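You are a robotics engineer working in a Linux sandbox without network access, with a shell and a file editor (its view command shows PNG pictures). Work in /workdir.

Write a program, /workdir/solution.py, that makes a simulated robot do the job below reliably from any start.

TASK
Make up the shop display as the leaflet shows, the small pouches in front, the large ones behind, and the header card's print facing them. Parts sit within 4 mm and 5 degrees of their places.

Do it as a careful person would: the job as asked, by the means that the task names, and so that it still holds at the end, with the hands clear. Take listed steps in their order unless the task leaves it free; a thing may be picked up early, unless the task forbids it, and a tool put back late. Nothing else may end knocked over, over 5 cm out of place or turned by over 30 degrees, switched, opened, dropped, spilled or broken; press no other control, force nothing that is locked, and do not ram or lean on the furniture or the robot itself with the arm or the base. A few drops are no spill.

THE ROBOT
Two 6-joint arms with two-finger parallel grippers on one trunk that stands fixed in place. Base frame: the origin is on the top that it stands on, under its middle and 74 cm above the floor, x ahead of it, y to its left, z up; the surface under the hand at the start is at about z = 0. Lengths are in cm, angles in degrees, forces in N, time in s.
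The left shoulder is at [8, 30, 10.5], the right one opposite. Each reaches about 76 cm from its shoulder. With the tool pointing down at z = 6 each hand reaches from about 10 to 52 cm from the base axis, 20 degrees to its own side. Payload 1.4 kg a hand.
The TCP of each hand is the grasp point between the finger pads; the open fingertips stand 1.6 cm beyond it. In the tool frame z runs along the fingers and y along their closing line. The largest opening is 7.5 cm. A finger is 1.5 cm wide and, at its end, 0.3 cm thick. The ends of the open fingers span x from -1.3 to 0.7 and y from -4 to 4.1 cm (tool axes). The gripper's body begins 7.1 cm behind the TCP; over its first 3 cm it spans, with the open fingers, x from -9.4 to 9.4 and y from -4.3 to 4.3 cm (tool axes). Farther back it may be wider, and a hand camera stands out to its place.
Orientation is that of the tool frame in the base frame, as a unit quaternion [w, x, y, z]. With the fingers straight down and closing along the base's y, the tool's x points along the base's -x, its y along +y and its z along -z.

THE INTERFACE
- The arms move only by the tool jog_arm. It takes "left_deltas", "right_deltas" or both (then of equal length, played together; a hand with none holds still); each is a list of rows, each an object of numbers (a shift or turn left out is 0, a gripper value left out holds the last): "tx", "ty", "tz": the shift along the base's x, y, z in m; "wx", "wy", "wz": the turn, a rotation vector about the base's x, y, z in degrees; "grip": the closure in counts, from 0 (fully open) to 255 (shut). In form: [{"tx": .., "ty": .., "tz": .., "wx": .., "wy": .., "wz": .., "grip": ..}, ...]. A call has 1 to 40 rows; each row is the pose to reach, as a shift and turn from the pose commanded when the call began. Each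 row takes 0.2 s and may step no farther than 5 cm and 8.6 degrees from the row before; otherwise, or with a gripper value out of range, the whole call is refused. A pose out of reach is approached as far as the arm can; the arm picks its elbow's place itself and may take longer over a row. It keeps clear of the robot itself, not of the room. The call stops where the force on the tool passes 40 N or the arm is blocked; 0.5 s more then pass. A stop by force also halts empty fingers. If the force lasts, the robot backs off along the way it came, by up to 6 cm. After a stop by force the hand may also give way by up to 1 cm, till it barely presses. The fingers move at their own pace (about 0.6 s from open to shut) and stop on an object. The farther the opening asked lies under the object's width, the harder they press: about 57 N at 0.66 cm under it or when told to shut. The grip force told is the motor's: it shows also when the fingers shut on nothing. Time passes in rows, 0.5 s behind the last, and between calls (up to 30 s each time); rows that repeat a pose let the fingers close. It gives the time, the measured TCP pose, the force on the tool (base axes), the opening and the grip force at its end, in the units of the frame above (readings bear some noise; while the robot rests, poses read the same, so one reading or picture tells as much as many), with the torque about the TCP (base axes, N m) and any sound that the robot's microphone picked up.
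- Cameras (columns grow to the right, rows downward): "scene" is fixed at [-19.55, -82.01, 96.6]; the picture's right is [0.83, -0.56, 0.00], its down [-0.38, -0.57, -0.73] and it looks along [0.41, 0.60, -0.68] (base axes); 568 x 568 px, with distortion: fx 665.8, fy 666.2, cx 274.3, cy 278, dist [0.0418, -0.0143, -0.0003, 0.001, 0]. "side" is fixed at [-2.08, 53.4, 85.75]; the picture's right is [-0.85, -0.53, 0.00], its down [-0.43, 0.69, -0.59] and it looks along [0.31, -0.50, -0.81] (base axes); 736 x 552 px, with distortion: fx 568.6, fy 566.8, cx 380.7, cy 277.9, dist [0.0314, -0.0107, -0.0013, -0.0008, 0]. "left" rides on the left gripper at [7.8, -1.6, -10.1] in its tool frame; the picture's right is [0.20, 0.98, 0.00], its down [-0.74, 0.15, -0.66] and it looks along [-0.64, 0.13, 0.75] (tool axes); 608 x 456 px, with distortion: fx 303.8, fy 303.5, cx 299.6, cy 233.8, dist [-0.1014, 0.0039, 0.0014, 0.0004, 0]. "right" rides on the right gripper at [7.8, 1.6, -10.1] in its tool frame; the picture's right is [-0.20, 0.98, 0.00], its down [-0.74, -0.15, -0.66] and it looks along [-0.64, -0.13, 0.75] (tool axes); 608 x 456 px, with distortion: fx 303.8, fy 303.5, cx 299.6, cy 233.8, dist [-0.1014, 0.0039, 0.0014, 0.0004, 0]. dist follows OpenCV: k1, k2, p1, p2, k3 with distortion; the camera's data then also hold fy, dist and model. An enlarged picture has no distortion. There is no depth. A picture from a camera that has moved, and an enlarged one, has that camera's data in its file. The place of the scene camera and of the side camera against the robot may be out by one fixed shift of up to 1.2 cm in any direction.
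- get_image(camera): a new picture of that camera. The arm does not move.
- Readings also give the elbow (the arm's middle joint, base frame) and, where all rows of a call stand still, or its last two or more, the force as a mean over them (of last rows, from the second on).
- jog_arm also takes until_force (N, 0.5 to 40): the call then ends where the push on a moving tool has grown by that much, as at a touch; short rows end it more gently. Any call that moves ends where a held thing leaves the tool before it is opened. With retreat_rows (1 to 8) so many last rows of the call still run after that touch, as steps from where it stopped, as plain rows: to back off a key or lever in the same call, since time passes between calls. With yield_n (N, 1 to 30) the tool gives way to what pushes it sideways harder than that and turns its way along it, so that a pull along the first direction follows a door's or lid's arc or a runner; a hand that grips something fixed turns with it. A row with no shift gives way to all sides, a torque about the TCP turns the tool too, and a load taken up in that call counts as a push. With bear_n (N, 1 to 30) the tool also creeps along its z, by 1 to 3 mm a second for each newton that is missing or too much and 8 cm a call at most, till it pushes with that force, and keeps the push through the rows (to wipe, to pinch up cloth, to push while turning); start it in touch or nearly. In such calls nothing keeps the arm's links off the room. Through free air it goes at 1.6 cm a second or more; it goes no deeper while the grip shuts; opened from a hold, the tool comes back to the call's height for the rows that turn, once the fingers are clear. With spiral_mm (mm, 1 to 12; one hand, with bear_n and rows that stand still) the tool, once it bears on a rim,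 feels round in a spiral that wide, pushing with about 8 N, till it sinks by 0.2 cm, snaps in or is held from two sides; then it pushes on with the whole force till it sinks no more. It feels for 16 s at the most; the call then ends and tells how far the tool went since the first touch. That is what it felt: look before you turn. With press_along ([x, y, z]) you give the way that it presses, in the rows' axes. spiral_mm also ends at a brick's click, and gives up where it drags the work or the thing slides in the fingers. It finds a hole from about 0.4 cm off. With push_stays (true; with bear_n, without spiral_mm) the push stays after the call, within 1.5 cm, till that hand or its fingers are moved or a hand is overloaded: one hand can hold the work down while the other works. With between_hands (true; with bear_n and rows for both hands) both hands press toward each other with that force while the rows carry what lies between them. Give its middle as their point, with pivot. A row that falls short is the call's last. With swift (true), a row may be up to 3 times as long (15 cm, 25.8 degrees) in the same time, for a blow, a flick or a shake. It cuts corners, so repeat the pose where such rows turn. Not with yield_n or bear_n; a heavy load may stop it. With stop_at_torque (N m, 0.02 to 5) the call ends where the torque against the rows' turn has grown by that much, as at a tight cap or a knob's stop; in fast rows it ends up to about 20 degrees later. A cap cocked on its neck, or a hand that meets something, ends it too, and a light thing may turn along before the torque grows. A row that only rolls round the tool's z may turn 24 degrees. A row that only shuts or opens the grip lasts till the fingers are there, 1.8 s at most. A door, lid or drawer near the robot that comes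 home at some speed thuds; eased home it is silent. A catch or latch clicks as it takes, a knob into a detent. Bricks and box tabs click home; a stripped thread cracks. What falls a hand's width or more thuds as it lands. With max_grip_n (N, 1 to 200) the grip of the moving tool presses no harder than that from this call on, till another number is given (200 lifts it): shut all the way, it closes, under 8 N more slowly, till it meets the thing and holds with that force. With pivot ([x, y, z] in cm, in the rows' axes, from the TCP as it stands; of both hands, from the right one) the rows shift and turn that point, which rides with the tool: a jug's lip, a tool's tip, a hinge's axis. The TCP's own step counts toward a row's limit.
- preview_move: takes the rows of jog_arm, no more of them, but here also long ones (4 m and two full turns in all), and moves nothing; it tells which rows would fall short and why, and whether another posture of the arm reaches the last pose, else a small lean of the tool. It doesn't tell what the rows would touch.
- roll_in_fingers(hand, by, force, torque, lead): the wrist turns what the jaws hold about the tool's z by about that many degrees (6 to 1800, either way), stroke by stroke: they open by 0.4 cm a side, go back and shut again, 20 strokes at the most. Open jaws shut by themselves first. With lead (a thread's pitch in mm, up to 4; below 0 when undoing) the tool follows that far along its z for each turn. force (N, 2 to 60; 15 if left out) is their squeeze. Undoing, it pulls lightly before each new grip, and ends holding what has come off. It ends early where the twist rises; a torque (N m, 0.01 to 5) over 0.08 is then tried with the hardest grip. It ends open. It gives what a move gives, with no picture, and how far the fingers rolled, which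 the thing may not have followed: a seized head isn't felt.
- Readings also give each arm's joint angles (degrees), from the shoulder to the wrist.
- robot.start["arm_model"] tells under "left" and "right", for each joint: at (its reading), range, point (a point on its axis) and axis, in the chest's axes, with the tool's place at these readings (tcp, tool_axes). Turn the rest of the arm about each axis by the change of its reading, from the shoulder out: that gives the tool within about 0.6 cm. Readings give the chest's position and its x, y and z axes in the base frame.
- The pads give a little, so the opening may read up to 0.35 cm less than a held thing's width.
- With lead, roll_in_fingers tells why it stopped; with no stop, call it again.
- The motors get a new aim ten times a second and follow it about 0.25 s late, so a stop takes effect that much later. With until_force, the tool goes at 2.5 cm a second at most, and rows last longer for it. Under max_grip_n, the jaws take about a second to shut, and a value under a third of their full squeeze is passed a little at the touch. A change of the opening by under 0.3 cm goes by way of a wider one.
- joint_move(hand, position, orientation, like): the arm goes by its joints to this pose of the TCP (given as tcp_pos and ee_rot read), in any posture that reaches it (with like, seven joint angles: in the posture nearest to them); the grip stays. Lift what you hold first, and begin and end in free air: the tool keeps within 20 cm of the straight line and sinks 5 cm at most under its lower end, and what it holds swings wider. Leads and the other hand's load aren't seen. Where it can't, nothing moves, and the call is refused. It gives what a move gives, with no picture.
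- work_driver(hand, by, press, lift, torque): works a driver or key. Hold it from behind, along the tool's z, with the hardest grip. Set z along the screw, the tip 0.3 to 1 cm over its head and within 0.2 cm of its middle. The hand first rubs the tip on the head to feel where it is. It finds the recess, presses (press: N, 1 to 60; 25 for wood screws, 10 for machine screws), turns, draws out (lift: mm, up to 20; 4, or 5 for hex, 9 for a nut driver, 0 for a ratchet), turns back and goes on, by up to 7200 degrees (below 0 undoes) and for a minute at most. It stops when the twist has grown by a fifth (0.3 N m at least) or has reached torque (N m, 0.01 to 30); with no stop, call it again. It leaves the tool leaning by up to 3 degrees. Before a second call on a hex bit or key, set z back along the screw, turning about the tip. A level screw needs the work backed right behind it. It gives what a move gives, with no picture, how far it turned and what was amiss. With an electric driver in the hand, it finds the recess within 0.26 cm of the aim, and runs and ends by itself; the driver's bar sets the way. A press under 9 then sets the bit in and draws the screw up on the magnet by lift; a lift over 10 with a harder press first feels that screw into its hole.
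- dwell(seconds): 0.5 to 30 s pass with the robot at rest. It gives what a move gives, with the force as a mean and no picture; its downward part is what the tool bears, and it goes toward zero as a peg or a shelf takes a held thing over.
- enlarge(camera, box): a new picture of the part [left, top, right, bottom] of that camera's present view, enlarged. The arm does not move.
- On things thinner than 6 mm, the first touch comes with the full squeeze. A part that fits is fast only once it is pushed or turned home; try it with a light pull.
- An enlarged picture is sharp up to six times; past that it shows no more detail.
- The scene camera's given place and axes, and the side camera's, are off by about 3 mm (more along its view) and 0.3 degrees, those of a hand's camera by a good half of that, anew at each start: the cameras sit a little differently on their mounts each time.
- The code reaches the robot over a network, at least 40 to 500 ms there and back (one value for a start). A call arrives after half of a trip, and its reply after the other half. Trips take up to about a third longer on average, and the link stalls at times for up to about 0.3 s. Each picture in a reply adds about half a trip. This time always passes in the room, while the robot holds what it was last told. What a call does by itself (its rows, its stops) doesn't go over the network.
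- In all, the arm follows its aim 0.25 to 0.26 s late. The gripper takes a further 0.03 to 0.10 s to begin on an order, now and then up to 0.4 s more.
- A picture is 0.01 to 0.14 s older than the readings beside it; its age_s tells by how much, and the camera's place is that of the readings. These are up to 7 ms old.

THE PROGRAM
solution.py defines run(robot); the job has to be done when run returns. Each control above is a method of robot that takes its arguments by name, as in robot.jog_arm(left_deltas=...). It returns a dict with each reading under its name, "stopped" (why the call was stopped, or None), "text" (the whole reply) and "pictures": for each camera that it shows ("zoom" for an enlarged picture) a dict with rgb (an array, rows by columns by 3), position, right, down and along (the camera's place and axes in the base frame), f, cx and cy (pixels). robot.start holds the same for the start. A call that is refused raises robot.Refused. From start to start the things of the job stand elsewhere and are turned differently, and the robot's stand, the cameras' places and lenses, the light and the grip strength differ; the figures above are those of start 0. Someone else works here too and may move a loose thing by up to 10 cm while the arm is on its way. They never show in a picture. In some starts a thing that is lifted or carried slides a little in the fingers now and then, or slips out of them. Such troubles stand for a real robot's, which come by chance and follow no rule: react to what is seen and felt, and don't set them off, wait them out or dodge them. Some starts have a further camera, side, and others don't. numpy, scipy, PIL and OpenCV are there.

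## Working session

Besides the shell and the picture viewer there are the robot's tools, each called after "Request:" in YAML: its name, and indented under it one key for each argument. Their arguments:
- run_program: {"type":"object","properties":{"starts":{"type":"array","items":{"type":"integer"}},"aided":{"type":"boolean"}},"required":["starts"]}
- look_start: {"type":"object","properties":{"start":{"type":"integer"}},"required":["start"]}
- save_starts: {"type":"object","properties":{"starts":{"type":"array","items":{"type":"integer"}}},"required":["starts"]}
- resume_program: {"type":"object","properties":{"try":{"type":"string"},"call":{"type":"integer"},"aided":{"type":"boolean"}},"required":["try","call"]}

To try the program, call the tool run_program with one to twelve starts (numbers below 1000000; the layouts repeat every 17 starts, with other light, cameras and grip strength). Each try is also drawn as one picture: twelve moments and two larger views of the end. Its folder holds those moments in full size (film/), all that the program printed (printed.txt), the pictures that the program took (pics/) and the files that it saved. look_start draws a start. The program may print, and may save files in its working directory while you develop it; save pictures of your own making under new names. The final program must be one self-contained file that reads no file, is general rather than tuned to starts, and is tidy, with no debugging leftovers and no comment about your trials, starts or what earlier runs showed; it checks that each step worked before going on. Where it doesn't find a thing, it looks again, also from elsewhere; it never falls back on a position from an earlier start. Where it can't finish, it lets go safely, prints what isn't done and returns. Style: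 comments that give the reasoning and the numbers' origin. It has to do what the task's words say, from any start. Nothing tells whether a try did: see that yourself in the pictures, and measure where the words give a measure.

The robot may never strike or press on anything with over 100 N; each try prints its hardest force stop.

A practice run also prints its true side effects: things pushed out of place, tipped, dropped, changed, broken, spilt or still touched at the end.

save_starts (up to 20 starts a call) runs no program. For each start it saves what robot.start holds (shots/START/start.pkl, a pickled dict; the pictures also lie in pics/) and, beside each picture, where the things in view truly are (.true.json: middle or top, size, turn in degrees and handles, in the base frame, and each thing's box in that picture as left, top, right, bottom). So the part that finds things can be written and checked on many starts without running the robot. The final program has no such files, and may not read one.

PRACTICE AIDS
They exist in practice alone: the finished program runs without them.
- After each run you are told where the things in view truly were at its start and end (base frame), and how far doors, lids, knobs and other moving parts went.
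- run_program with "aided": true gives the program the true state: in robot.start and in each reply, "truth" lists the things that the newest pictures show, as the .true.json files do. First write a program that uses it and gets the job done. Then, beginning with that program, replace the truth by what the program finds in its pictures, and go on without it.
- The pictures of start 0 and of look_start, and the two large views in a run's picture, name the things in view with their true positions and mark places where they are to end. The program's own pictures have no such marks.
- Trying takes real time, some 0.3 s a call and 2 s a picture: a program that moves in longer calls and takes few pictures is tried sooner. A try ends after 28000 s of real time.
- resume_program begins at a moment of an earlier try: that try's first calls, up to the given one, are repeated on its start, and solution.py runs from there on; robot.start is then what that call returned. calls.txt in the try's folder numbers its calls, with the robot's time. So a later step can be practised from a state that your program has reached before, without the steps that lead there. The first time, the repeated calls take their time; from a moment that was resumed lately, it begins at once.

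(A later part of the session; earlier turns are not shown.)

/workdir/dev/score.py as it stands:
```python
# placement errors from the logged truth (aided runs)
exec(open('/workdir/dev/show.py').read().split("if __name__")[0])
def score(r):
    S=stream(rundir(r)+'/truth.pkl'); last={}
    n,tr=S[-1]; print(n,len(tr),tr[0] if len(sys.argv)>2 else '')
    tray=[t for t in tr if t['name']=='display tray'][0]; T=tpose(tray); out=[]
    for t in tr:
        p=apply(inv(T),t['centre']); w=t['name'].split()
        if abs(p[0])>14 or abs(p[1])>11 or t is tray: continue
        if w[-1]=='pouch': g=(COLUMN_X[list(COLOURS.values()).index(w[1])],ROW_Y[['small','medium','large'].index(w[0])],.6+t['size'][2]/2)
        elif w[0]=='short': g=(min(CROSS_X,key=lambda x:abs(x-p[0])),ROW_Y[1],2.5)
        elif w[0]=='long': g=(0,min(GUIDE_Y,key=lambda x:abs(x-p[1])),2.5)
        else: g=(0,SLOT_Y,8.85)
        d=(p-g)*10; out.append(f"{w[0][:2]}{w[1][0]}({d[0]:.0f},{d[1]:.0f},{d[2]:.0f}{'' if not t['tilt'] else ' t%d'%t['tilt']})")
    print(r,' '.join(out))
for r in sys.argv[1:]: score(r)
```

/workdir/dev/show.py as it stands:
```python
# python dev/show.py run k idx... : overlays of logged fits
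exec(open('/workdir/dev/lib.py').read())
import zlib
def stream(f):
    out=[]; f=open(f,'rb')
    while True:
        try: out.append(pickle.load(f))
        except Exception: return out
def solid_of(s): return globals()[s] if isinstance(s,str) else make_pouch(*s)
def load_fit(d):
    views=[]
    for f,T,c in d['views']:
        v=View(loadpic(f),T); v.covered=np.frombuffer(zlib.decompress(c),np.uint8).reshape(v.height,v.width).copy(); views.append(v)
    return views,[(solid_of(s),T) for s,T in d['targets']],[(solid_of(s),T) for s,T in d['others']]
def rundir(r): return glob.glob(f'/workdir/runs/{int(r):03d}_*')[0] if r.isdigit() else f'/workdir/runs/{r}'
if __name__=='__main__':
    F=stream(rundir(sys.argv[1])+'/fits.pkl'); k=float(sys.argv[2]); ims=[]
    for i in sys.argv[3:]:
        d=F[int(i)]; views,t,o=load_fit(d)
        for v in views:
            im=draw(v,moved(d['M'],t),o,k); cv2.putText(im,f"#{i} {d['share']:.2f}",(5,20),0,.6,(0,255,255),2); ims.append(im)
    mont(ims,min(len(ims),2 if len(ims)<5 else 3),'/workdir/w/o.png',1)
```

Request:
run_program:
  starts: [141,139,151,152,153,154,155,156,157,158,159,160]
  aided: true

```text
start 141: the program ran to its end; ended at 1751 s after 944 calls; force stops 0; side effects: none; picture: runs/024_start141/film.png
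truly, at the start (base frame, cm): display tray middle [33.9, 7.4, 2.2], turned -87.0 degrees; short divider middle [18.0, 37.1, 2.7], turned -74.0 degrees; short divider middle [21.4, 38.1, 2.7], turned -74.0 degrees; short divider middle [24.9, 39.2, 2.7], turned -74.0 degrees; long divider middle [28.4, 40.2, 2.7], turned -74.0 degrees; long divider middle [31.8, 41.2, 2.7], turned -74.0 degrees; header card middle [34.7, 42.0, 9.0], turned -74.0 degrees; small blue pouch middle [24.4, -30.3, 3.6], turned -97.0 degrees; small orange pouch middle [32.1, -22.4, 3.6], turned -81.0 degrees; small red pouch middle [11.1, -3.0, 3.6], turned -140.0 degrees; small green pouch middle [23.7, -11.0, 3.6], turned -90.0 degrees; medium blue pouch middle [32.6, -31.9, 4.5], turned -72.0 degrees; medium orange pouch middle [31.7, -13.7, 4.5], turned -77.0 degrees; medium red pouch middle [43.6, -30.9, 4.5], turned -111.0 degrees; medium green pouch middle [41.2, -11.6, 4.5], turned -61.0 degrees; large blue pouch middle [38.7, -22.2, 5.4], turned -87.0 degrees
truly, at the end (base frame, cm): display tray middle [33.9, 7.4, 2.2], turned -87.0 degrees; short divider middle [33.2, 13.7, 2.5], turned -178.0 degrees; short divider middle [33.5, 7.3, 2.5], turned 3.0 degrees; short divider middle [33.9, 0.9, 2.5], turned 3.0 degrees; long divider middle [30.3, 7.2, 2.5], turned -87.0 degrees; long divider middle [36.7, 7.5, 2.5], turned 93.0 degrees; header card middle [43.5, 7.8, 8.9], turned -87.0 degrees; small blue pouch middle [26.7, 16.7, 4.2], turned -123.0 degrees; small orange pouch middle [27.1, 10.3, 4.2], turned -33.0 degrees; small red pouch middle [27.3, 3.7, 4.2], turned -122.0 degrees; small green pouch middle [27.7, -2.5, 4.2], turned -162.0 degrees; medium blue pouch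 middle [33.1, 17.0, 5.1], turned -10.0 degrees; medium orange pouch middle [33.4, 10.5, 5.1], turned -74.0 degrees; medium red pouch middle [33.9, 4.2, 5.1], turned -48.0 degrees; medium green pouch middle [34.1, -2.1, 5.1], turned 2.0 degrees; large blue pouch middle [39.4, 17.3, 6.0], turned 6.0 degrees
something has been moved; trying again
something has been moved; trying again
something has been moved; trying again
The display is made up.
calls 944 pics 317 t=1748 real=2858

start 139: the program ran to its end; ended at 1763 s after 892 calls; force stops 0; side effects: none; picture: runs/024_start139/film.png
truly, at the start (base frame, cm): display tray middle [31.7, 10.0, 2.2], turned -175.0 degrees; short divider middle [19.2, 43.5, 2.7], turned -93.0 degrees; short divider middle [22.8, 43.3, 2.7], turned -93.0 degrees; short divider middle [26.4, 43.1, 2.7], turned -93.0 degrees; long divider middle [30.0, 42.9, 2.7], turned -93.0 degrees; long divider middle [33.6, 42.7, 2.7], turned -93.0 degrees; header card middle [37.6, 42.5, 9.1], turned -93.0 degrees; small blue pouch middle [21.6, -24.3, 3.6], turned -80.0 degrees; small orange pouch middle [31.9, -15.0, 3.6], turned -95.0 degrees; small red pouch middle [15.6, -6.3, 3.6], turned -134.0 degrees; small green pouch middle [24.0, -8.0, 3.6], turned -100.0 degrees; medium blue pouch middle [31.9, -23.8, 4.5], turned -74.0 degrees; medium orange pouch middle [32.6, -6.6, 4.5], turned -68.0 degrees; medium red pouch middle [47.9, -28.0, 4.5], turned -29.0 degrees; medium green pouch middle [39.2, -8.3, 4.5], turned -88.0 degrees; large blue pouch middle [39.2, -15.5, 5.4], turned 128.0 degrees
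truly, at the end (base frame, cm): display tray middle [31.7, 10.0, 2.2], turned -175.0 degrees; short divider middle [38.1, 11.0, 2.5], turned 96.0 degrees; short divider middle [31.8, 10.4, 2.5], turned 95.0 degrees; short divider middle [25.4, 9.9, 2.5], turned 95.0 degrees; long divider middle [31.4, 13.6, 2.5], turned -175.0 degrees; long divider middle [32.1, 7.2, 2.5], turned -175.0 degrees; header card middle [32.7, 0.6, 8.9], turned -175.0 degrees; small blue pouch middle [40.9, 17.6, 4.2], turned -105.0 degrees; small orange pouch middle [34.3, 17.0, 4.2], turned -45.0 degrees; small red pouch middle [28.1, 16.4, 4.2], turned 127.0 degrees; small green pouch middle [21.7, 15.9, 4.2], turned 40.0 degrees; medium blue pouch middle [41.4, 11.1, 5.1], turned -24.0 degrees; medium orange pouch middle [34.9, 10.6, 5.1], turned 131.0 degrees; medium red pouch middle [28.6, 10.1, 5.1], turned 21.0 degrees; medium green pouch middle [22.2, 9.6, 5.1], turned -53.0 degrees; large blue pouch middle [42.0, 5.0, 6.0], turned 178.0 degrees
practice drop; trying again
the left arm fell short; trying again
The display is made up.
calls 892 pics 299 t=1759 real=2728

start 151: the program ran to its end; ended at 273 s after 20 calls; force stops 0; side effects: none; picture: runs/024_start151/film.png
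truly, at the start (base frame, cm): display tray middle [33.2, 22.5, 2.2], turned -85.0 degrees; short divider middle [20.4, 48.8, 2.7], turned -71.0 degrees; short divider middle [23.8, 50.0, 2.7], turned -71.0 degrees; short divider middle [27.2, 51.2, 2.7], turned -71.0 degrees; long divider middle [30.6, 52.4, 2.7], turned -71.0 degrees; long divider middle [34.0, 53.6, 2.7], turned -71.0 degrees; header card middle [37.8, 54.9, 9.1], turned -71.0 degrees; small blue pouch middle [13.5, -13.8, 3.6], turned -40.0 degrees; small orange pouch middle [31.2, -4.8, 3.6], turned -85.0 degrees; small red pouch middle [17.2, 3.9, 3.6], turned -96.0 degrees; small green pouch middle [22.0, -6.4, 3.6], turned -100.0 degrees; medium blue pouch middle [31.2, -18.0, 4.5], turned -80.0 degrees; medium orange pouch middle [32.0, 2.1, 4.5], turned -77.0 degrees; medium red pouch middle [39.1, -15.6, 4.5], turned -94.0 degrees; medium green pouch middle [38.3, 2.7, 4.5], turned -90.0 degrees; large blue pouch middle [39.0, -5.9, 5.4], turned -83.0 degrees
truly, at the end (base frame, cm): display tray middle [33.2, 22.5, 2.2], turned -85.0 degrees; short divider middle [20.4, 48.8, 2.7], turned -71.0 degrees; short divider middle [23.8, 50.0, 2.7], turned -71.0 degrees; short divider middle [27.2, 51.2, 2.7], turned -71.0 degrees; long divider middle [30.6, 52.4, 2.7], turned -71.0 degrees; long divider middle [34.0, 53.6, 2.7], turned -71.0 degrees; header card middle [37.8, 54.9, 9.1], turned -71.0 degrees; small blue pouch middle [13.5, -13.8, 3.6], turned -40.0 degrees; small orange pouch middle [31.2, -4.8, 3.6], turned -85.0 degrees; small red pouch middle [17.2, 3.9, 3.6], turned -96.0 degrees; small green pouch middle [22.0, -6.4, 3.6], turned -100.0 degrees; medium blue pouch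 middle [31.2, -18.0, 4.5], turned -80.0 degrees; medium orange pouch middle [32.0, 2.1, 4.5], turned -77.0 degrees; medium red pouch middle [39.1, -15.6, 4.5], turned -94.0 degrees; medium green pouch middle [38.3, 2.7, 4.5], turned -90.0 degrees; large blue pouch middle [39.0, -5.9, 5.4], turned -83.0 degrees
no clear way for the left arm; trying again
no clear way for the left arm; trying again
no clear way for the left arm; trying again
no clear way for the left arm; trying again
no clear way for the left arm; trying again
no clear way for the left arm; trying again
no clear way for the left arm; trying again
no clear way for the left arm
Not done: long divider 1, long divider 2, short divider 1, short divider 2, short divider 3, small blue pouch, small orange pouch, small red pouch, small green pouch, medium blue pouch, medium orange pouch, medium red pouch, medium green pouch, large blue pouch, large orange pouch, large red pouch, large green pouch, header card
calls 20 pics 0 t=273 real=1415

start 152: the program ran to its end; ended at 1616 s after 886 calls; force stops 0; side effects: none; picture: runs/024_start152/film.png
truly, at the start (base frame, cm): display tray middle [31.8, 12.4, 2.2], turned -166.0 degrees; short divider middle [27.3, 44.0, 2.7], turned -83.0 degrees; short divider middle [30.9, 44.4, 2.7], turned -83.0 degrees; short divider middle [34.4, 44.8, 2.7], turned -83.0 degrees; long divider middle [38.0, 45.2, 2.7], turned -83.0 degrees; long divider middle [41.6, 45.6, 2.7], turned -83.0 degrees; header card middle [45.5, 46.0, 9.1], turned -83.0 degrees; small blue pouch middle [17.0, -22.6, 3.6], turned -104.0 degrees; small orange pouch middle [33.1, -13.5, 3.6], turned -90.0 degrees; small red pouch middle [22.6, -6.9, 3.6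], turned -133.0 degrees; small green pouch middle [12.4, -10.0, 3.6], turned -56.0 degrees; medium blue pouch middle [31.9, -26.7, 4.5], turned 148.0 degrees; medium orange pouch middle [32.3, -7.1, 4.5], turned -79.0 degrees; medium red pouch middle [48.9, -23.6, 4.5], turned -75.0 degrees; medium green pouch middle [41.3, -6.6, 4.5], turned -89.0 degrees; large blue pouch middle [39.3, -16.4, 5.4], turned -90.0 degrees
truly, at the end (base frame, cm): display tray middle [31.8, 12.4, 2.2], turned -166.0 degrees; short divider middle [37.9, 14.3, 2.5], turned 103.0 degrees; short divider middle [31.6, 12.8, 2.5], turned 103.0 degrees; short divider middle [25.5, 11.3, 2.5], turned -77.0 degrees; long divider middle [30.9, 15.9, 2.5], turned -166.0 degrees; long divider middle [32.4, 9.7, 2.5], turned -166.0 degrees; header card middle [33.9, 3.0, 8.9], turned -167.0 degrees; small blue pouch middle [39.5, 21.2, 4.2], turned 117.0 degrees; small orange pouch middle [33.3, 19.6, 4.2], turned 134.0 degrees; small red pouch middle [27.1, 18.2, 4.2], turned -74.0 degrees; small green pouch middle [20.8, 16.6, 4.2], turned -73.0 degrees; medium blue pouch middle [40.9, 15.0, 5.1], turned -154.0 degrees; medium orange pouch middle [34.8, 13.6, 5.1], turned 85.0 degrees; medium red pouch middle [28.6, 12.0, 5.1], turned -32.0 degrees; medium green pouch middle [22.4, 10.6, 5.1], turned -30.0 degrees; large blue pouch middle [42.4, 8.8, 6.0], turned -31.0 degrees
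something has been moved; trying again
something has been moved; trying again
something has been moved; trying again
no hand can bring the small orange pouch to its place; trying again
no hand can bring the small orange pouch to its place; trying again
The display is made up.
calls 886 pics 268 t=1615 real=2692

start 153: the program ran to its end; ended at 1414 s after 893 calls; force stops 0; side effects: none; picture: runs/024_start153/film.png
truly, at the start (base frame, cm): display tray middle [33.4, 1.2, 2.2], turned -5.0 degrees; short divider middle [18.9, 31.1, 2.7], turned -90.0 degrees; short divider middle [22.5, 31.1, 2.7], turned -90.0 degrees; short divider middle [26.1, 31.1, 2.7], turned -90.0 degrees; long divider middle [29.7, 31.1, 2.7], turned -90.0 degrees; long divider middle [33.3, 31.2, 2.7], turned -90.0 degrees; header card middle [37.3, 31.2, 9.1], turned -90.0 degrees; small blue pouch middle [20.6, -36.2, 3.6], turned -84.0 degrees; small orange pouch middle [31.2, -25.9, 3.6], turned -100.0 degrees; small red pouch middle [14.1, -15.2, 3.6], turned -110.0 degrees; small green pouch middle [21.1, -17.5, 3.6], turned -93.0 degrees; medium blue pouch middle [31.4, -36.8, 4.5], turned -81.0 degrees; medium orange pouch middle [32.8, -18.9, 4.5], turned -77.0 degrees; medium red pouch middle [43.9, -36.1, 4.5], turned -74.0 degrees; medium green pouch middle [40.7, -18.0, 4.5], turned -87.0 degrees; large blue pouch middle [38.6, -25.5, 5.5], turned -89.0 degrees
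truly, at the end (base frame, cm): display tray middle [33.4, 1.2, 2.2], turned -5.0 degrees; short divider middle [26.9, 1.5, 2.5], turned 85.0 degrees; short divider middle [33.3, 0.9, 2.5], turned 85.0 degrees; short divider middle [39.6, 0.2, 2.5], turned 85.0 degrees; long divider middle [33.0, -2.3, 2.5], turned 175.0 degrees; long divider middle [33.6, 4.1, 2.5], turned -5.0 degrees; header card middle [34.3, 10.8, 8.9], turned -5.0 degrees; small blue pouch middle [23.1, -4.5, 4.2], turned -88.0 degrees; small orange pouch middle [29.5, -5.2, 4.2], turned -44.0 degrees; small red pouch middle [36.0, -5.6, 4.2], turned -175.0 degrees; small green pouch middle [42.3, -6.4, 4.2], turned -143.0 degrees; medium blue pouch middle [23.7, 1.8, 5.1], turned -56.0 degrees; medium orange pouch middle [30.1, 1.2, 5.1], turned -52.0 degrees; medium red pouch middle [36.5, 0.7, 5.1], turned -34.0 degrees; medium green pouch middle [42.9, 0.0, 5.1], turned -77.0 degrees; large blue pouch middle [24.4, 8.2, 6.0], turned -17.0 degrees
something has been moved; trying again
the short divider 1 doesn't go in; trying again
the short divider 1 doesn't go in; trying again
the short divider 1 doesn't go in; trying again
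something has been moved; trying again
The display is made up.
calls 893 pics 319 t=1412 real=2610

start 154: the program ran to its end; ended at 1952 s after 976 calls; force stops 0; side effects: none; picture: runs/024_start154/film.png
truly, at the start (base frame, cm): display tray middle [30.4, 11.6, 2.2], turned 92.0 degrees; short divider middle [19.3, 39.7, 2.7], turned -88.0 degrees; short divider middle [22.9, 39.8, 2.7], turned -88.0 degrees; short divider middle [26.5, 40.0, 2.7], turned -88.0 degrees; long divider middle [30.1, 40.1, 2.7], turned -88.0 degrees; long divider middle [33.7, 40.2, 2.7], turned -88.0 degrees; header card middle [37.7, 40.3, 9.0], turned -88.0 degrees; small blue pouch middle [22.2, -24.4, 3.6], turned -96.0 degrees; small orange pouch middle [32.7, -16.4, 3.6], turned -79.0 degrees; small red pouch middle [21.3, -8.2, 3.6], turned -129.0 degrees; small green pouch middle [25.2, -16.8, 3.6], turned -53.0 degrees; medium blue pouch middle [32.0, -27.1, 4.5], turned -91.0 degrees; medium orange pouch middle [32.5, -7.1, 4.5], turned -61.0 degrees; medium red pouch middle [38.7, -23.6, 4.5], turned -69.0 degrees; medium green pouch middle [40.6, -6.6, 4.5], turned -69.0 degrees; large blue pouch middle [40.3, -15.6, 5.4], turned -84.0 degrees
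truly, at the end (base frame, cm): display tray middle [30.3, 11.6, 2.2], turned 92.0 degrees; short divider middle [30.9, 5.2, 2.5], turned -177.0 degrees; short divider middle [30.6, 11.5, 2.5], turned -178.0 degrees; short divider middle [30.4, 17.9, 2.5], turned 2.0 degrees; long divider middle [33.9, 11.7, 2.5], turned 92.0 degrees; long divider middle [27.4, 11.4, 2.5], turned 92.0 degrees; header card middle [20.7, 11.0, 8.9], turned 92.0 degrees; small blue pouch middle [37.5, 2.4, 4.2], turned -48.0 degrees; small orange pouch middle [37.0, 8.5, 4.2], turned 164.0 degrees; small red pouch middle [36.9, 15.0, 4.2], turned 70.0 degrees; small green pouch middle [36.6, 21.5, 4.2], turned -54.0 degrees; medium blue pouch middle [30.9, 2.0, 5.1], turned -42.0 degrees; medium orange pouch middle [30.8, 8.6, 5.1], turned -11.0 degrees; medium red pouch middle [30.4, 14.8, 5.1], turned -6.0 degrees; large blue pouch middle [24.8, 1.9, 6.0], turned -155.0 degrees; large orange pouch middle [24.4, 8.3, 6.0], turned -32.0 degrees
the short divider 2 doesn't go in; trying again
the fingers missed the small green pouch; trying again
something has been moved; trying again
something has been moved; trying again
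The display is made up.
calls 976 pics 324 t=1949 real=3012

start 155: the program ran to its end; ended at 1463 s after 933 calls; force stops 0; side effects: none; picture: runs/024_start155/film.png
truly, at the start (base frame, cm): display tray middle [31.9, 12.6, 2.2], turned -96.0 degrees; short divider middle [27.2, 42.2, 2.7], turned -73.0 degrees; short divider middle [30.6, 43.2, 2.7], turned -73.0 degrees; short divider middle [34.1, 44.3, 2.7], turned -73.0 degrees; long divider middle [37.5, 45.4, 2.7], turned -73.0 degrees; long divider middle [40.9, 46.5, 2.7], turned -73.0 degrees; header card middle [44.7, 47.7, 9.1], turned -73.0 degrees; small blue pouch middle [13.3, -18.9, 3.6], turned -78.0 degrees; small orange pouch middle [31.8, -20.7, 3.6], turned -51.0 degrees; small red pouch middle [15.9, 0.8, 3.6], turned -103.0 degrees; small green pouch middle [24.5, -14.9, 3.6], turned -79.0 degrees; medium blue pouch middle [32.3, -28.7, 4.5], turned -91.0 degrees; medium orange pouch middle [31.8, -7.3, 4.5], turned -59.0 degrees; medium red pouch middle [39.5, -27.0, 4.5], turned -74.0 degrees; medium green pouch middle [39.1, -5.7, 4.5], turned -90.0 degrees; large blue pouch middle [41.0, -17.2, 5.4], turned -90.0 degrees
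truly, at the end (base frame, cm): display tray middle [31.9, 12.6, 2.2], turned -96.0 degrees; short divider middle [32.1, 19.0, 2.5], turned -6.0 degrees; short divider middle [31.5, 12.6, 2.5], turned -6.0 degrees; short divider middle [30.8, 6.2, 2.5], turned 174.0 degrees; long divider middle [28.3, 13.0, 2.5], turned -96.0 degrees; long divider middle [34.7, 12.2, 2.5], turned -96.0 degrees; header card middle [41.5, 11.6, 8.9], turned -96.0 degrees; small blue pouch middle [26.3, 22.8, 4.2], turned 5.0 degrees; small orange pouch middle [25.6, 16.5, 4.2], turned -161.0 degrees; small red pouch middle [24.9, 10.0, 4.2], turned -124.0 degrees; small green pouch middle [24.1, 3.9, 4.2], turned 65.0 degrees; medium blue pouch middle [32.7, 22.1, 5.1], turned 52.0 degrees; medium orange pouch middle [31.9, 15.7, 5.1], turned -96.0 degrees; medium red pouch middle [31.4, 9.4, 5.1], turned -20.0 degrees; medium green pouch middle [30.5, 3.0, 5.1], turned 69.0 degrees; large blue pouch middle [38.8, 21.6, 6.0], turned -6.0 degrees
something has been moved; trying again
The display is made up.
calls 933 pics 307 t=1462 real=2542

start 156: the program ran to its end; ended at 1740 s after 923 calls; force stops 0; side effects: none; picture: runs/024_start156/film.png
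truly, at the start (base frame, cm): display tray middle [31.7, 10.0, 2.2], turned -175.0 degrees; short divider middle [19.2, 43.5, 2.7], turned -93.0 degrees; short divider middle [22.8, 43.3, 2.7], turned -93.0 degrees; short divider middle [26.4, 43.1, 2.7], turned -93.0 degrees; long divider middle [30.0, 42.9, 2.7], turned -93.0 degrees; long divider middle [33.6, 42.7, 2.7], turned -93.0 degrees; header card middle [37.6, 42.5, 9.1], turned -93.0 degrees; small blue pouch middle [21.6, -24.3, 3.6], turned -80.0 degrees; small orange pouch middle [31.9, -15.0, 3.6], turned -95.0 degrees; small red pouch middle [15.6, -6.3, 3.6], turned -134.0 degrees; small green pouch middle [24.0, -8.0, 3.6], turned -100.0 degrees; medium blue pouch middle [31.9, -23.8, 4.5], turned -74.0 degrees; medium orange pouch middle [32.6, -6.6, 4.5], turned -68.0 degrees; medium red pouch middle [47.9, -28.0, 4.5], turned -29.0 degrees; medium green pouch middle [39.2, -8.3, 4.5], turned -88.0 degrees; large blue pouch middle [39.2, -15.5, 5.4], turned 128.0 degrees
truly, at the end (base frame, cm): display tray middle [31.7, 10.1, 2.2], turned -175.0 degrees; short divider middle [38.1, 11.0, 2.5], turned 95.0 degrees; short divider middle [31.7, 10.4, 2.5], turned 95.0 degrees; short divider middle [25.4, 9.9, 2.5], turned 95.0 degrees; long divider middle [31.4, 13.6, 2.5], turned -175.0 degrees; long divider middle [32.0, 7.3, 2.5], turned -175.0 degrees; header card middle [32.6, 0.4, 8.9], turned -175.0 degrees; small blue pouch middle [40.7, 17.6, 4.2], turned -90.0 degrees; small orange pouch middle [34.3, 16.9, 4.2], turned 167.0 degrees; small red pouch middle [28.0, 16.6, 4.2], turned -69.0 degrees; small green pouch middle [21.6, 15.9, 4.2], turned 25.0 degrees; medium blue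 pouch middle [41.4, 11.3, 5.1], turned -24.0 degrees; medium orange pouch middle [34.8, 10.6, 5.1], turned -33.0 degrees; medium red pouch middle [28.6, 10.2, 5.1], turned 21.0 degrees; medium green pouch middle [22.2, 9.6, 5.1], turned -174.0 degrees; large blue pouch middle [41.7, 5.0, 6.0], turned 178.0 degrees
the short divider 3 doesn't go in; trying again
The display is made up.
calls 923 pics 298 t=1736 real=2679

start 157: the program ran to its end; ended at 1693 s after 898 calls; force stops 0; side effects: none; picture: runs/024_start157/film.png
truly, at the start (base frame, cm): display tray middle [28.6, 23.7, 2.2], turned 179.0 degrees; short divider middle [15.6, 58.4, 2.7], turned -115.0 degrees; short divider middle [18.8, 56.9, 2.7], turned -115.0 degrees; short divider middle [22.1, 55.4, 2.7], turned -115.0 degrees; long divider middle [25.4, 53.9, 2.7], turned -115.0 degrees; long divider middle [28.6, 52.4, 2.7], turned -115.0 degrees; header card middle [32.2, 50.8, 9.1], turned -115.0 degrees; small blue pouch middle [14.3, -14.0, 3.6], turned -56.0 degrees; small orange pouch middle [31.4, -7.7, 3.6], turned -80.0 degrees; small red pouch middle [16.4, 8.5, 3.6], turned -123.0 degrees; small green pouch middle [17.4, -3.6, 3.6], turned -106.0 degrees; medium blue pouch middle [31.4, -15.1, 4.5], turned -99.0 degrees; medium orange pouch middle [31.6, 0.9, 4.5], turned 81.0 degrees; medium red pouch middle [48.0, -15.1, 4.5], turned -62.0 degrees; medium green pouch middle [31.7, 7.6, 4.5], turned -85.0 degrees; large blue pouch middle [40.7, -6.1, 5.4], turned -85.0 degrees
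truly, at the end (base frame, cm): display tray middle [28.5, 23.7, 2.2], turned 179.0 degrees; short divider middle [35.0, 24.0, 2.5], turned -91.0 degrees; short divider middle [28.6, 24.1, 2.5], turned -91.0 degrees; short divider middle [22.2, 24.2, 2.5], turned -92.0 degrees; long divider middle [28.7, 27.3, 2.5], turned 179.0 degrees; long divider middle [28.5, 20.9, 2.5], turned 179.0 degrees; header card middle [28.3, 14.1, 8.9], turned 179.0 degrees; small blue pouch middle [38.4, 30.1, 4.2], turned -117.0 degrees; small orange pouch middle [31.9, 30.4, 4.2], turned -66.0 degrees; small red pouch middle [25.6, 30.5, 4.2], turned -124.0 degrees; small green pouch middle [19.0, 30.7, 4.2], turned 58.0 degrees; medium blue pouch middle [38.3, 23.9, 5.1], turned -100.0 degrees; medium orange pouch middle [31.9, 23.9, 5.1], turned 80.0 degrees; medium red pouch middle [25.5, 24.2, 5.1], turned -78.0 degrees; medium green pouch middle [18.9, 24.3, 5.1], turned -55.0 degrees; large blue pouch middle [38.1, 17.6, 6.0], turned 64.0 degrees
the right hand's camera doesn't find the tray; trying again
the right hand's camera doesn't find the tray; trying again
something has been moved; trying again
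the right hand's camera doesn't find the tray; trying again
The display is made up.
calls 898 pics 286 t=1692 real=2695

start 158: the program ran to its end; ended at 1528 s after 842 calls; force stops 0; side effects: none; picture: runs/024_start158/film.png
truly, at the start (base frame, cm): display tray middle [33.9, 7.4, 2.2], turned -87.0 degrees; short divider middle [18.0, 37.1, 2.7], turned -74.0 degrees; short divider middle [21.4, 38.1, 2.7], turned -74.0 degrees; short divider middle [24.9, 39.2, 2.7], turned -74.0 degrees; long divider middle [28.4, 40.2, 2.7], turned -74.0 degrees; long divider middle [31.8, 41.2, 2.7], turned -74.0 degrees; header card middle [35.8, 42.4, 9.0], turned -74.0 degrees; small blue pouch middle [24.4, -30.3, 3.6], turned -97.0 degrees; small orange pouch middle [32.1, -22.4, 3.6], turned -81.0 degrees; small red pouch middle [11.1, -3.0, 3.6], turned -140.0 degrees; small green pouch middle [23.7, -11.0, 3.6], turned -90.0 degrees; medium blue pouch middle [32.6, -31.9, 4.5], turned -72.0 degrees; medium orange pouch middle [31.7, -13.7, 4.5], turned -77.0 degrees; medium red pouch middle [43.6, -30.9, 4.5], turned -111.0 degrees; medium green pouch middle [41.2, -11.6, 4.5], turned -61.0 degrees; large blue pouch middle [38.7, -22.2, 5.4], turned -87.0 degrees
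truly, at the end (base frame, cm): display tray middle [33.9, 7.4, 2.2], turned -87.0 degrees; short divider middle [33.2, 13.7, 2.5], turned -177.0 degrees; short divider middle [33.5, 7.3, 2.5], turned 3.0 degrees; short divider middle [33.8, 1.0, 2.5], turned 3.0 degrees; long divider middle [30.3, 7.2, 2.5], turned 93.0 degrees; long divider middle [36.7, 7.5, 2.5], turned 93.0 degrees; header card middle [43.5, 7.9, 8.9], turned -87.0 degrees; small blue pouch middle [26.7, 16.6, 4.2], turned -109.0 degrees; small orange pouch middle [27.1, 10.2, 4.2], turned -33.0 degrees; small red pouch middle [27.3, 3.7, 4.2], turned -152.0 degrees; small green pouch middle [27.8, -2.5, 4.2], turned -162.0 degrees; medium blue pouch middle [32.9, 16.9, 5.1], turned -10.0 degrees; medium orange pouch middle [33.4, 10.6, 5.1], turned -59.0 degrees; medium red pouch middle [33.8, 4.3, 5.1], turned -48.0 degrees; medium green pouch middle [34.1, -2.2, 5.1], turned 32.0 degrees; large blue pouch middle [39.4, 17.4, 6.0], turned -9.0 degrees
The display is made up.
calls 842 pics 277 t=1525 real=2531

start 159: the program ran to its end; ended at 1337 s after 782 calls; force stops 0; side effects: none; picture: runs/024_start159/film.png
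truly, at the start (base frame, cm): display tray middle [30.3, 2.8, 2.2], turned -94.0 degrees; short divider middle [19.1, 29.7, 2.7], turned -81.0 degrees; short divider middle [22.6, 30.2, 2.7], turned -81.0 degrees; short divider middle [26.2, 30.8, 2.7], turned -81.0 degrees; long divider middle [29.7, 31.3, 2.7], turned -81.0 degrees; long divider middle [33.3, 31.8, 2.7], turned -81.0 degrees; header card middle [37.2, 32.4, 9.1], turned -81.0 degrees; small blue pouch middle [18.8, -36.1, 3.6], turned -69.0 degrees; small orange pouch middle [33.0, -27.6, 3.6], turned -70.0 degrees; small red pouch middle [14.1, -10.5, 3.6], turned -137.0 degrees; small green pouch middle [18.7, -29.1, 3.6], turned -89.0 degrees; medium blue pouch middle [32.0, -34.4, 4.5], turned -83.0 degrees; medium orange pouch middle [31.9, -18.9, 4.5], turned -74.0 degrees; medium red pouch middle [41.2, -32.1, 4.5], turned -86.0 degrees; medium green pouch middle [39.7, -16.2, 4.5], turned -32.0 degrees; large blue pouch middle [40.2, -24.8, 5.4], turned -84.0 degrees
truly, at the end (base frame, cm): display tray middle [30.3, 2.8, 2.2], turned -94.0 degrees; short divider middle [30.4, 9.2, 2.5], turned -5.0 degrees; short divider middle [29.9, 2.8, 2.5], turned -4.0 degrees; short divider middle [29.4, -3.6, 2.5], turned -5.0 degrees; long divider middle [26.7, 3.1, 2.5], turned -94.0 degrees; long divider middle [33.1, 2.6, 2.5], turned -94.0 degrees; header card middle [39.7, 1.9, 8.9], turned -94.0 degrees; small blue pouch middle [24.4, 12.9, 4.2], turned 2.0 degrees; small orange pouch middle [23.9, 6.5, 4.2], turned -60.0 degrees; small red pouch middle [23.4, 0.2, 4.2], turned 143.0 degrees; small green pouch middle [22.9, -6.3, 4.2], turned 162.0 degrees; medium blue pouch middle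 [30.7, 12.4, 5.1], turned -27.0 degrees; medium orange pouch middle [30.2, 6.0, 5.1], turned -19.0 degrees; medium red pouch middle [29.8, -0.4, 5.1], turned -30.0 degrees; medium green pouch middle [29.2, -6.7, 5.1], turned -67.0 degrees; large blue pouch middle [36.9, 11.9, 6.0], turned -28.0 degrees
The display is made up.
calls 782 pics 265 t=1334 real=2281

start 160: the program ran to its end; ended at 1290 s after 830 calls; force stops 0; side effects: none; picture: runs/024_start160/film.png
truly, at the start (base frame, cm): display tray middle [36.0, 20.6, 2.2], turned -47.0 degrees; short divider middle [55.2, 50.2, 2.7], turned -142.0 degrees; short divider middle [57.4, 47.4, 2.7], turned -142.0 degrees; short divider middle [59.6, 44.5, 2.7], turned -142.0 degrees; long divider middle [61.8, 41.7, 2.7], turned -142.0 degrees; long divider middle [64.0, 38.8, 2.7], turned -142.0 degrees; header card middle [66.4, 35.7, 9.1], turned -142.0 degrees; small blue pouch middle [3.9, 11.9, 3.6], turned -103.0 degrees; small orange pouch middle [17.9, 0.3, 3.6], turned -130.0 degrees; small red pouch middle [21.1, 13.2, 3.6], turned -148.0 degrees; small green pouch middle [13.7, 7.8, 3.6], turned -94.0 degrees; medium blue pouch middle [11.8, -5.8, 4.5], turned -103.0 degrees; medium orange pouch middle [26.4, 8.4, 4.5], turned -126.0 degrees; medium red pouch middle [15.3, -12.3, 4.5], turned -142.0 degrees; medium green pouch middle [30.2, 0.4, 4.5], turned -115.0 degrees; large blue pouch middle [24.0, -3.1, 5.4], turned -136.0 degrees
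truly, at the end (base frame, cm): display tray middle [36.0, 20.6, 2.2], turned -47.0 degrees; short divider middle [31.4, 25.1, 2.5], turned -137.0 degrees; short divider middle [35.7, 20.4, 2.5], turned -137.0 degrees; short divider middle [40.0, 15.8, 2.5], turned -137.0 degrees; long divider middle [33.3, 18.3, 2.5], turned 133.0 degrees; long divider middle [38.0, 22.6, 2.5], turned 133.0 degrees; header card middle [43.2, 27.0, 8.9], turned -47.0 degrees; small blue pouch middle [24.6, 23.2, 4.2], turned -46.0 degrees; small orange pouch middle [28.9, 18.3, 4.2], turned 167.0 degrees; small red pouch middle [33.3, 13.7, 4.2], turned 165.0 degrees; small green pouch middle [37.5, 9.0, 4.2], turned -81.0 degrees; medium blue pouch middle [29.3, 27.5, 5.1], turned -31.0 degrees; medium orange pouch middle [33.7, 22.9, 5.1], turned -54.0 degrees; medium red pouch middle [38.0, 18.1, 5.1], turned -25.0 degrees; medium green pouch middle [42.3, 13.4, 5.1], turned -118.0 degrees; large blue pouch middle [34.0, 31.8, 6.0], turned -139.0 degrees
The display is made up.
calls 830 pics 271 t=1288 real=2332
```

```bash
cd /workdir && python dev/score.py $(ls runs | grep 024_) | grep -v '^[0-9]* 16' ; grep '!!' runs/024_*/log.txt | cut -c1-170; head -40 runs/024_start151/log.txt | cut -c1-200; head -8 runs/024_start151/spy.txt | cut -c1-250
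```

```text
024_start139 shd(-1,-1,0 t1) shd(-1,-0,0) shd(-1,-1,0) lod(-0,-1,0) lod(-2,0,0) hec(-2,-2,1 t2) smb(-2,-1,0) smo(-0,-0,0) smr(-2,0,0) smg(-2,-0,0) meb(-2,1,0) meo(-0,0,0) mer(-1,-0,0) meg(-1,-1,0) lab(-2,-1,0)
024_start141 shd(1,-0,0) shd(1,-1,0) shd(1,0,0) lod(0,-1,0) lod(0,-0,0) hec(1,-0,1) smb(-1,-0,0) smo(-1,1,0) smr(1,-1,0) smg(-0,-0,0) meb(-0,1,0) meo(1,0,0) mer(-0,2,0) meg(-1,1,0) lab(0,0,0)
024_start151 
024_start152 shd(0,-0,0) shd(1,-1,0) shd(-0,-1,0) lod(0,-1,0) lod(1,-1,0) hec(2,-0,1) smb(-0,0,0) smo(0,1,0) smr(-0,-1,0) smg(1,-0,0) meb(1,0,0) meo(-0,-1,0) mer(0,-0,0) meg(-0,-2,0) lab(2,1,0)
024_start153 shd(-1,1,0 t1) shd(-1,0,0 t1) shd(-1,-1,0) lod(-1,-0,0) lod(-1,1,0) hec(1,-0,1) smb(-2,1,0) smo(-1,-0,0) smr(-0,2,0) smg(-1,-1,0) meb(-1,1,0) meo(-1,1,0) mer(-1,1,0) meg(-0,-0,0) lab(0,2,0)
024_start154 shd(-0,-0,0) shd(-1,1,0) shd(-1,0,0) lod(-0,-1,0) lod(-1,1,0) hec(-3,-0,1) smb(2,-2,0) smo(-1,1,0) smr(-0,-0,0) smg(1,1,0) meb(-0,1,0) meo(2,-0,0) mer(-0,1,0) meg(-1,0,0) lab(1,-2,0)
024_start155 shd(0,-1,0) shd(0,-0,0) shd(1,-1,0) lod(-0,-1,0) lod(1,0,0) hec(-0,0,1) smb(0,1,0) smo(-0,0,0) smr(1,0,0) smg(-1,-1,0) meb(1,2,0) meo(1,0,0) mer(0,2,0) meg(1,-0,0) lab(-1,-1,0)
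024_start156 shd(-1,0,0 t1) shd(-0,1,0) shd(-1,0,0) lod(-0,0,0) lod(-1,-0,0) hec(-1,1,1) smb(-0,0,0) smo(0,2,0) smr(-1,-1,0) smg(-0,0,0) meb(-2,-0,0) meo(1,1,0) mer(-1,-0,0) meg(-1,0,0) lab(1,-0,0)
024_start157 shd(-1,-1,0 t1) shd(-1,-1,0) shd(-1,-0,0) lod(-1,-1,0) lod(-0,-0,0) hec(0,-0,1) smb(-2,1,0) smo(-1,-1,0) smr(-2,-0,0) smg(0,-1,0) meb(-2,-0,0) meo(-2,1,0) mer(-2,-1,0) meg(0,-1,0) lab(-1,-1,0)
024_start158 shd(1,-0,0) shd(1,-1,0) shd(-0,-1,0) lod(0,-1,0) lod(0,-0,0) hec(0,-0,1) smb(0,-0,0) smo(0,1,0) smr(1,-1,0) smg(-0,1,0) meb(1,-2,0) meo(-0,0,0) mer(-1,1,0) meg(-0,0,0) lab(-1,0,0)
024_start159 shd(0,0,0) shd(0,-0,0) shd(0,-1,0) lod(-0,-1,0) lod(0,-0,0) hec(2,-2,1 t1) smb(-1,1,0) smo(-0,1,0) smr(-1,-0,0) smg(-0,-0,0) meb(-0,1,0) meo(0,0,0) mer(0,1,0) meg(-0,-1,0) lab(1,-1,0)
024_start160 shd(-0,1,0) shd(-1,-0,0) shd(-2,0,0) lod(-2,-0,0) lod(-1,0,0) hec(2,-0,1) smb(-1,1,0) smo(0,-1,0) smr(0,0,0) smg(-1,-1,0) meb(-0,2,0) meo(-1,2,0) mer(-0,1,0) meg(-0,0,0) lab(0,2,0)
runs/024_start139/log.txt:[548 t=1078 r=1849] !! bring Surprise('practice drop') 
runs/024_start139/log.txt:[609 t=1214 r=2052] !! stand Trouble('the left arm fell short') 
runs/024_start141/log.txt:[48 t=144 r=401] !! glance Surprise('something has been moved') 
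runs/024_start141/log.txt:[153 t=374 r=880] !! glance Surprise('something has been moved') 
runs/024_start141/log.txt:[169 t=437 r=1033] !! glance Surprise('something has been moved') 
runs/024_start151/log.txt:[4 t=16 r=295] !! overview NoWay('no clear way for the left arm') 
runs/024_start151/log.txt:[6 t=47 r=508] !! overview NoWay('no clear way for the left arm') 
runs/024_start151/log.txt:[8 t=79 r=663] !! overview NoWay('no clear way for the left arm') 
runs/024_start151/log.txt:[10 t=111 r=846] !! overview NoWay('no clear way for the left arm') 
runs/024_start151/log.txt:[12 t=142 r=985] !! overview NoWay('no clear way for the left arm') 
runs/024_start151/log.txt:[14 t=174 r=1098] !! overview NoWay('no clear way for the left arm') 
runs/024_start151/log.txt:[16 t=206 r=1233] !! overview NoWay('no clear way for the left arm') 
runs/024_start151/log.txt:[18 t=237 r=1351] !! overview NoWay('no clear way for the left arm') 
runs/024_start152/log.txt:[46 t=132 r=323] !! glance Surprise('something has been moved') 
runs/024_start152/log.txt:[319 t=566 r=1251] !! glance Surprise('something has been moved') 
runs/024_start152/log.txt:[423 t=810 r=1643] !! glance Surprise('something has been moved') 
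runs/024_start152/log.txt:[437 t=858 r=1740] !! plan Trouble('no hand can bring the small orange pouch to its place') 
runs/024_start152/log.txt:[439 t=870 r=1750] !! plan Trouble('no hand can bring the small orange pouch to its place') 
runs/024_start153/log.txt:[112 t=228 r=595] !! glance Surprise('something has been moved') 
runs/024_start153/log.txt:[227 t=419 r=1042] !! insert Trouble("the short divider 1 doesn't go in") 
runs/024_start153/log.txt:[261 t=456 r=1117] !! insert Trouble("the short divider 1 doesn't go in") 
runs/024_start153/log.txt:[297 t=495 r=1204] !! insert Trouble("the short divider 1 doesn't go in") 
runs/024_start153/log.txt:[420 t=675 r=1558] !! glance Surprise('something has been moved') 
runs/024_start154/log.txt:[265 t=542 r=1128] !! insert Trouble("the short divider 2 doesn't go in") 
runs/024_start154/log.txt:[506 t=984 r=1786] !! fetch Surprise('the fingers missed the small green pouch') 
runs/024_start154/log.txt:[582 t=1166 r=2041] !! glance Surprise('something has been moved') 
runs/024_start154/log.txt:[744 t=1478 r=2393] !! glance Surprise('something has been moved') 
runs/024_start155/log.txt:[277 t=428 r=1056] !! glance Surprise('something has been moved') 
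runs/024_start156/log.txt:[320 t=621 r=1292] !! insert Trouble("the short divider 3 doesn't go in") 
runs/024_start157/log.txt:[54 t=119 r=278] !! calibrate Surprise("the right hand's camera doesn't find the tray") 
runs/024_start157/log.txt:[91 t=190 r=474] !! calibrate Surprise("the right hand's camera doesn't find the tray") 
runs/024_start157/log.txt:[119 t=272 r=631] !! glance Surprise('something has been moved') 
runs/024_start157/log.txt:[155 t=338 r=804] !! calibrate Surprise("the right hand's camera doesn't find the tray") 
[0 t=0 r=1] > get_ready
[0 t=0 r=2] > locate_leaflet 
[4 t=16 r=24] > survey
[4 t=16 r=24] > overview
[4 t=16 r=295] !! overview NoWay('no clear way for the left arm') 
[4 t=16 r=295] > get_clear
[6 t=47 r=312] > survey
[6 t=47 r=312] > overview
[6 t=47 r=508] !! overview NoWay('no clear way for the left arm') 
[6 t=47 r=508] > get_clear
[8 t=79 r=523] > survey
[8 t=79 r=523] > overview
[8 t=79 r=663] !! overview NoWay('no clear way for the left arm') 
[8 t=79 r=663] > get_clear
[10 t=111 r=679] > survey
[10 t=111 r=679] > overview
[10 t=111 r=846] !! overview NoWay('no clear way for the left arm') 
[10 t=111 r=846] > get_clear
[12 t=142 r=862] > survey
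[12 t=142 r=862] > overview
[12 t=142 r=985] !! overview NoWay('no clear way for the left arm') 
[12 t=142 r=985] > get_clear
[14 t=174 r=1001] > survey
[14 t=174 r=1001] > overview
[14 t=174 r=1098] !! overview NoWay('no clear way for the left arm') 
[14 t=174 r=1098] > get_clear
[16 t=206 r=1114] > survey
[16 t=206 r=1114] > overview
[16 t=206 r=1233] !! overview NoWay('no clear way for the left arm') 
[16 t=206 r=1233] > get_clear
[18 t=237 r=1249] > survey
[18 t=237 r=1249] > overview
[18 t=237 r=1351] !! overview NoWay('no clear way for the left arm') 
[18 t=237 r=1351] > let_go_safely
[20 t=273 r=1415] CHECKPOINT 20
[20 t=273 r=1415] OFFSETS ['inf', 'inf', 'inf', 'inf', 'inf', 'inf', 'inf', 'inf', 'inf', 'inf', 'inf', 'inf', 'inf', 'inf', 'inf', 'inf', 'inf', 'inf']
[20 t=273 r=1415] END
1 t=8.3 jog_arm left rows=22  tcp=[39.89, 29.69, 23.86] F=[4.6, -0.5, 2.6] M=[0.04, 0.01, -0.03] op=7.49 gf=0.1 stop=None real=5.6 ["left joints allow a turn about the tool's z of: [120.0, -120.0]"]
2 t=9.3 jog_arm left rows=2  tcp=[39.77, 29.59, 25.7] F=[0.6, -0.1, -0.5] M=[0.02, 0.03, -0.05] op=7.49 gf=0.0 stop=None real=1.7 ["left joints allow a turn about the tool's z of: [120.0, -120.0]"]
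3 t=14.5 jog_arm right rows=22  tcp=[39.79, -29.56, 24.82] F=[-6.3, -0.5, -7.9] M=[0.04, -0.08, 0.04] op=7.52 gf=0.1 stop=None real=3.5 ["right joints allow a turn about the tool's z of: [120.0, -120.0]"]
4 t=15.6 jog_arm right rows=2  tcp=[39.84, -29.66, 25.73] F=[0.5, 1.1, -1.1] M=[0.0, -0.04, -0.04] op=7.52 gf=0.1 stop=None real=1.5 ["right joints allow a turn about the tool's z of: [120.0, -120.0]"]
5 t=46.4 jog_arm left rows=1  tcp=[39.78, 29.66, 25.76] F=[2.6, -0.5, 3.8] M=[0.0, 0.05, 0.05] op=7.49 gf=0.1 stop=None real=16.3 ["left joints allow a turn about the tool's z of: [120.0, -120.0]"]
6 t=47.3 jog_arm right rows=1  tcp=[39.85, -29.71, 25.73] F=[7.6, 1.2, 7.1] M=[0.02, 0.1, -0.08] op=7.52 gf=0.0 stop=None real=1.5 ["right joints allow a turn about the tool's z of: [120.0, -120.0]"]
7 t=78.2 jog_arm left rows=1  tcp=[39.75, 29.68, 25.83] F=[5.4, -0.4, 4.1] M=[0.01, 0.03, 0.06] op=7.49 gf=0.2 stop=None real=13.9 ["left joints allow a turn about the tool's z of: [120.0, -120.0]"]
8 t=79.0 jog_arm right rows=1  tcp=[39.79, -29.71, 25.72] F=[-0.6, 0.4, 0.2] M=[0.0, -0.01, -0.05] op=7.52 gf=0.0 stop=None real=1.3 ["right joints allow a turn about the tool's z of: [120.0, -120.0]"]
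```

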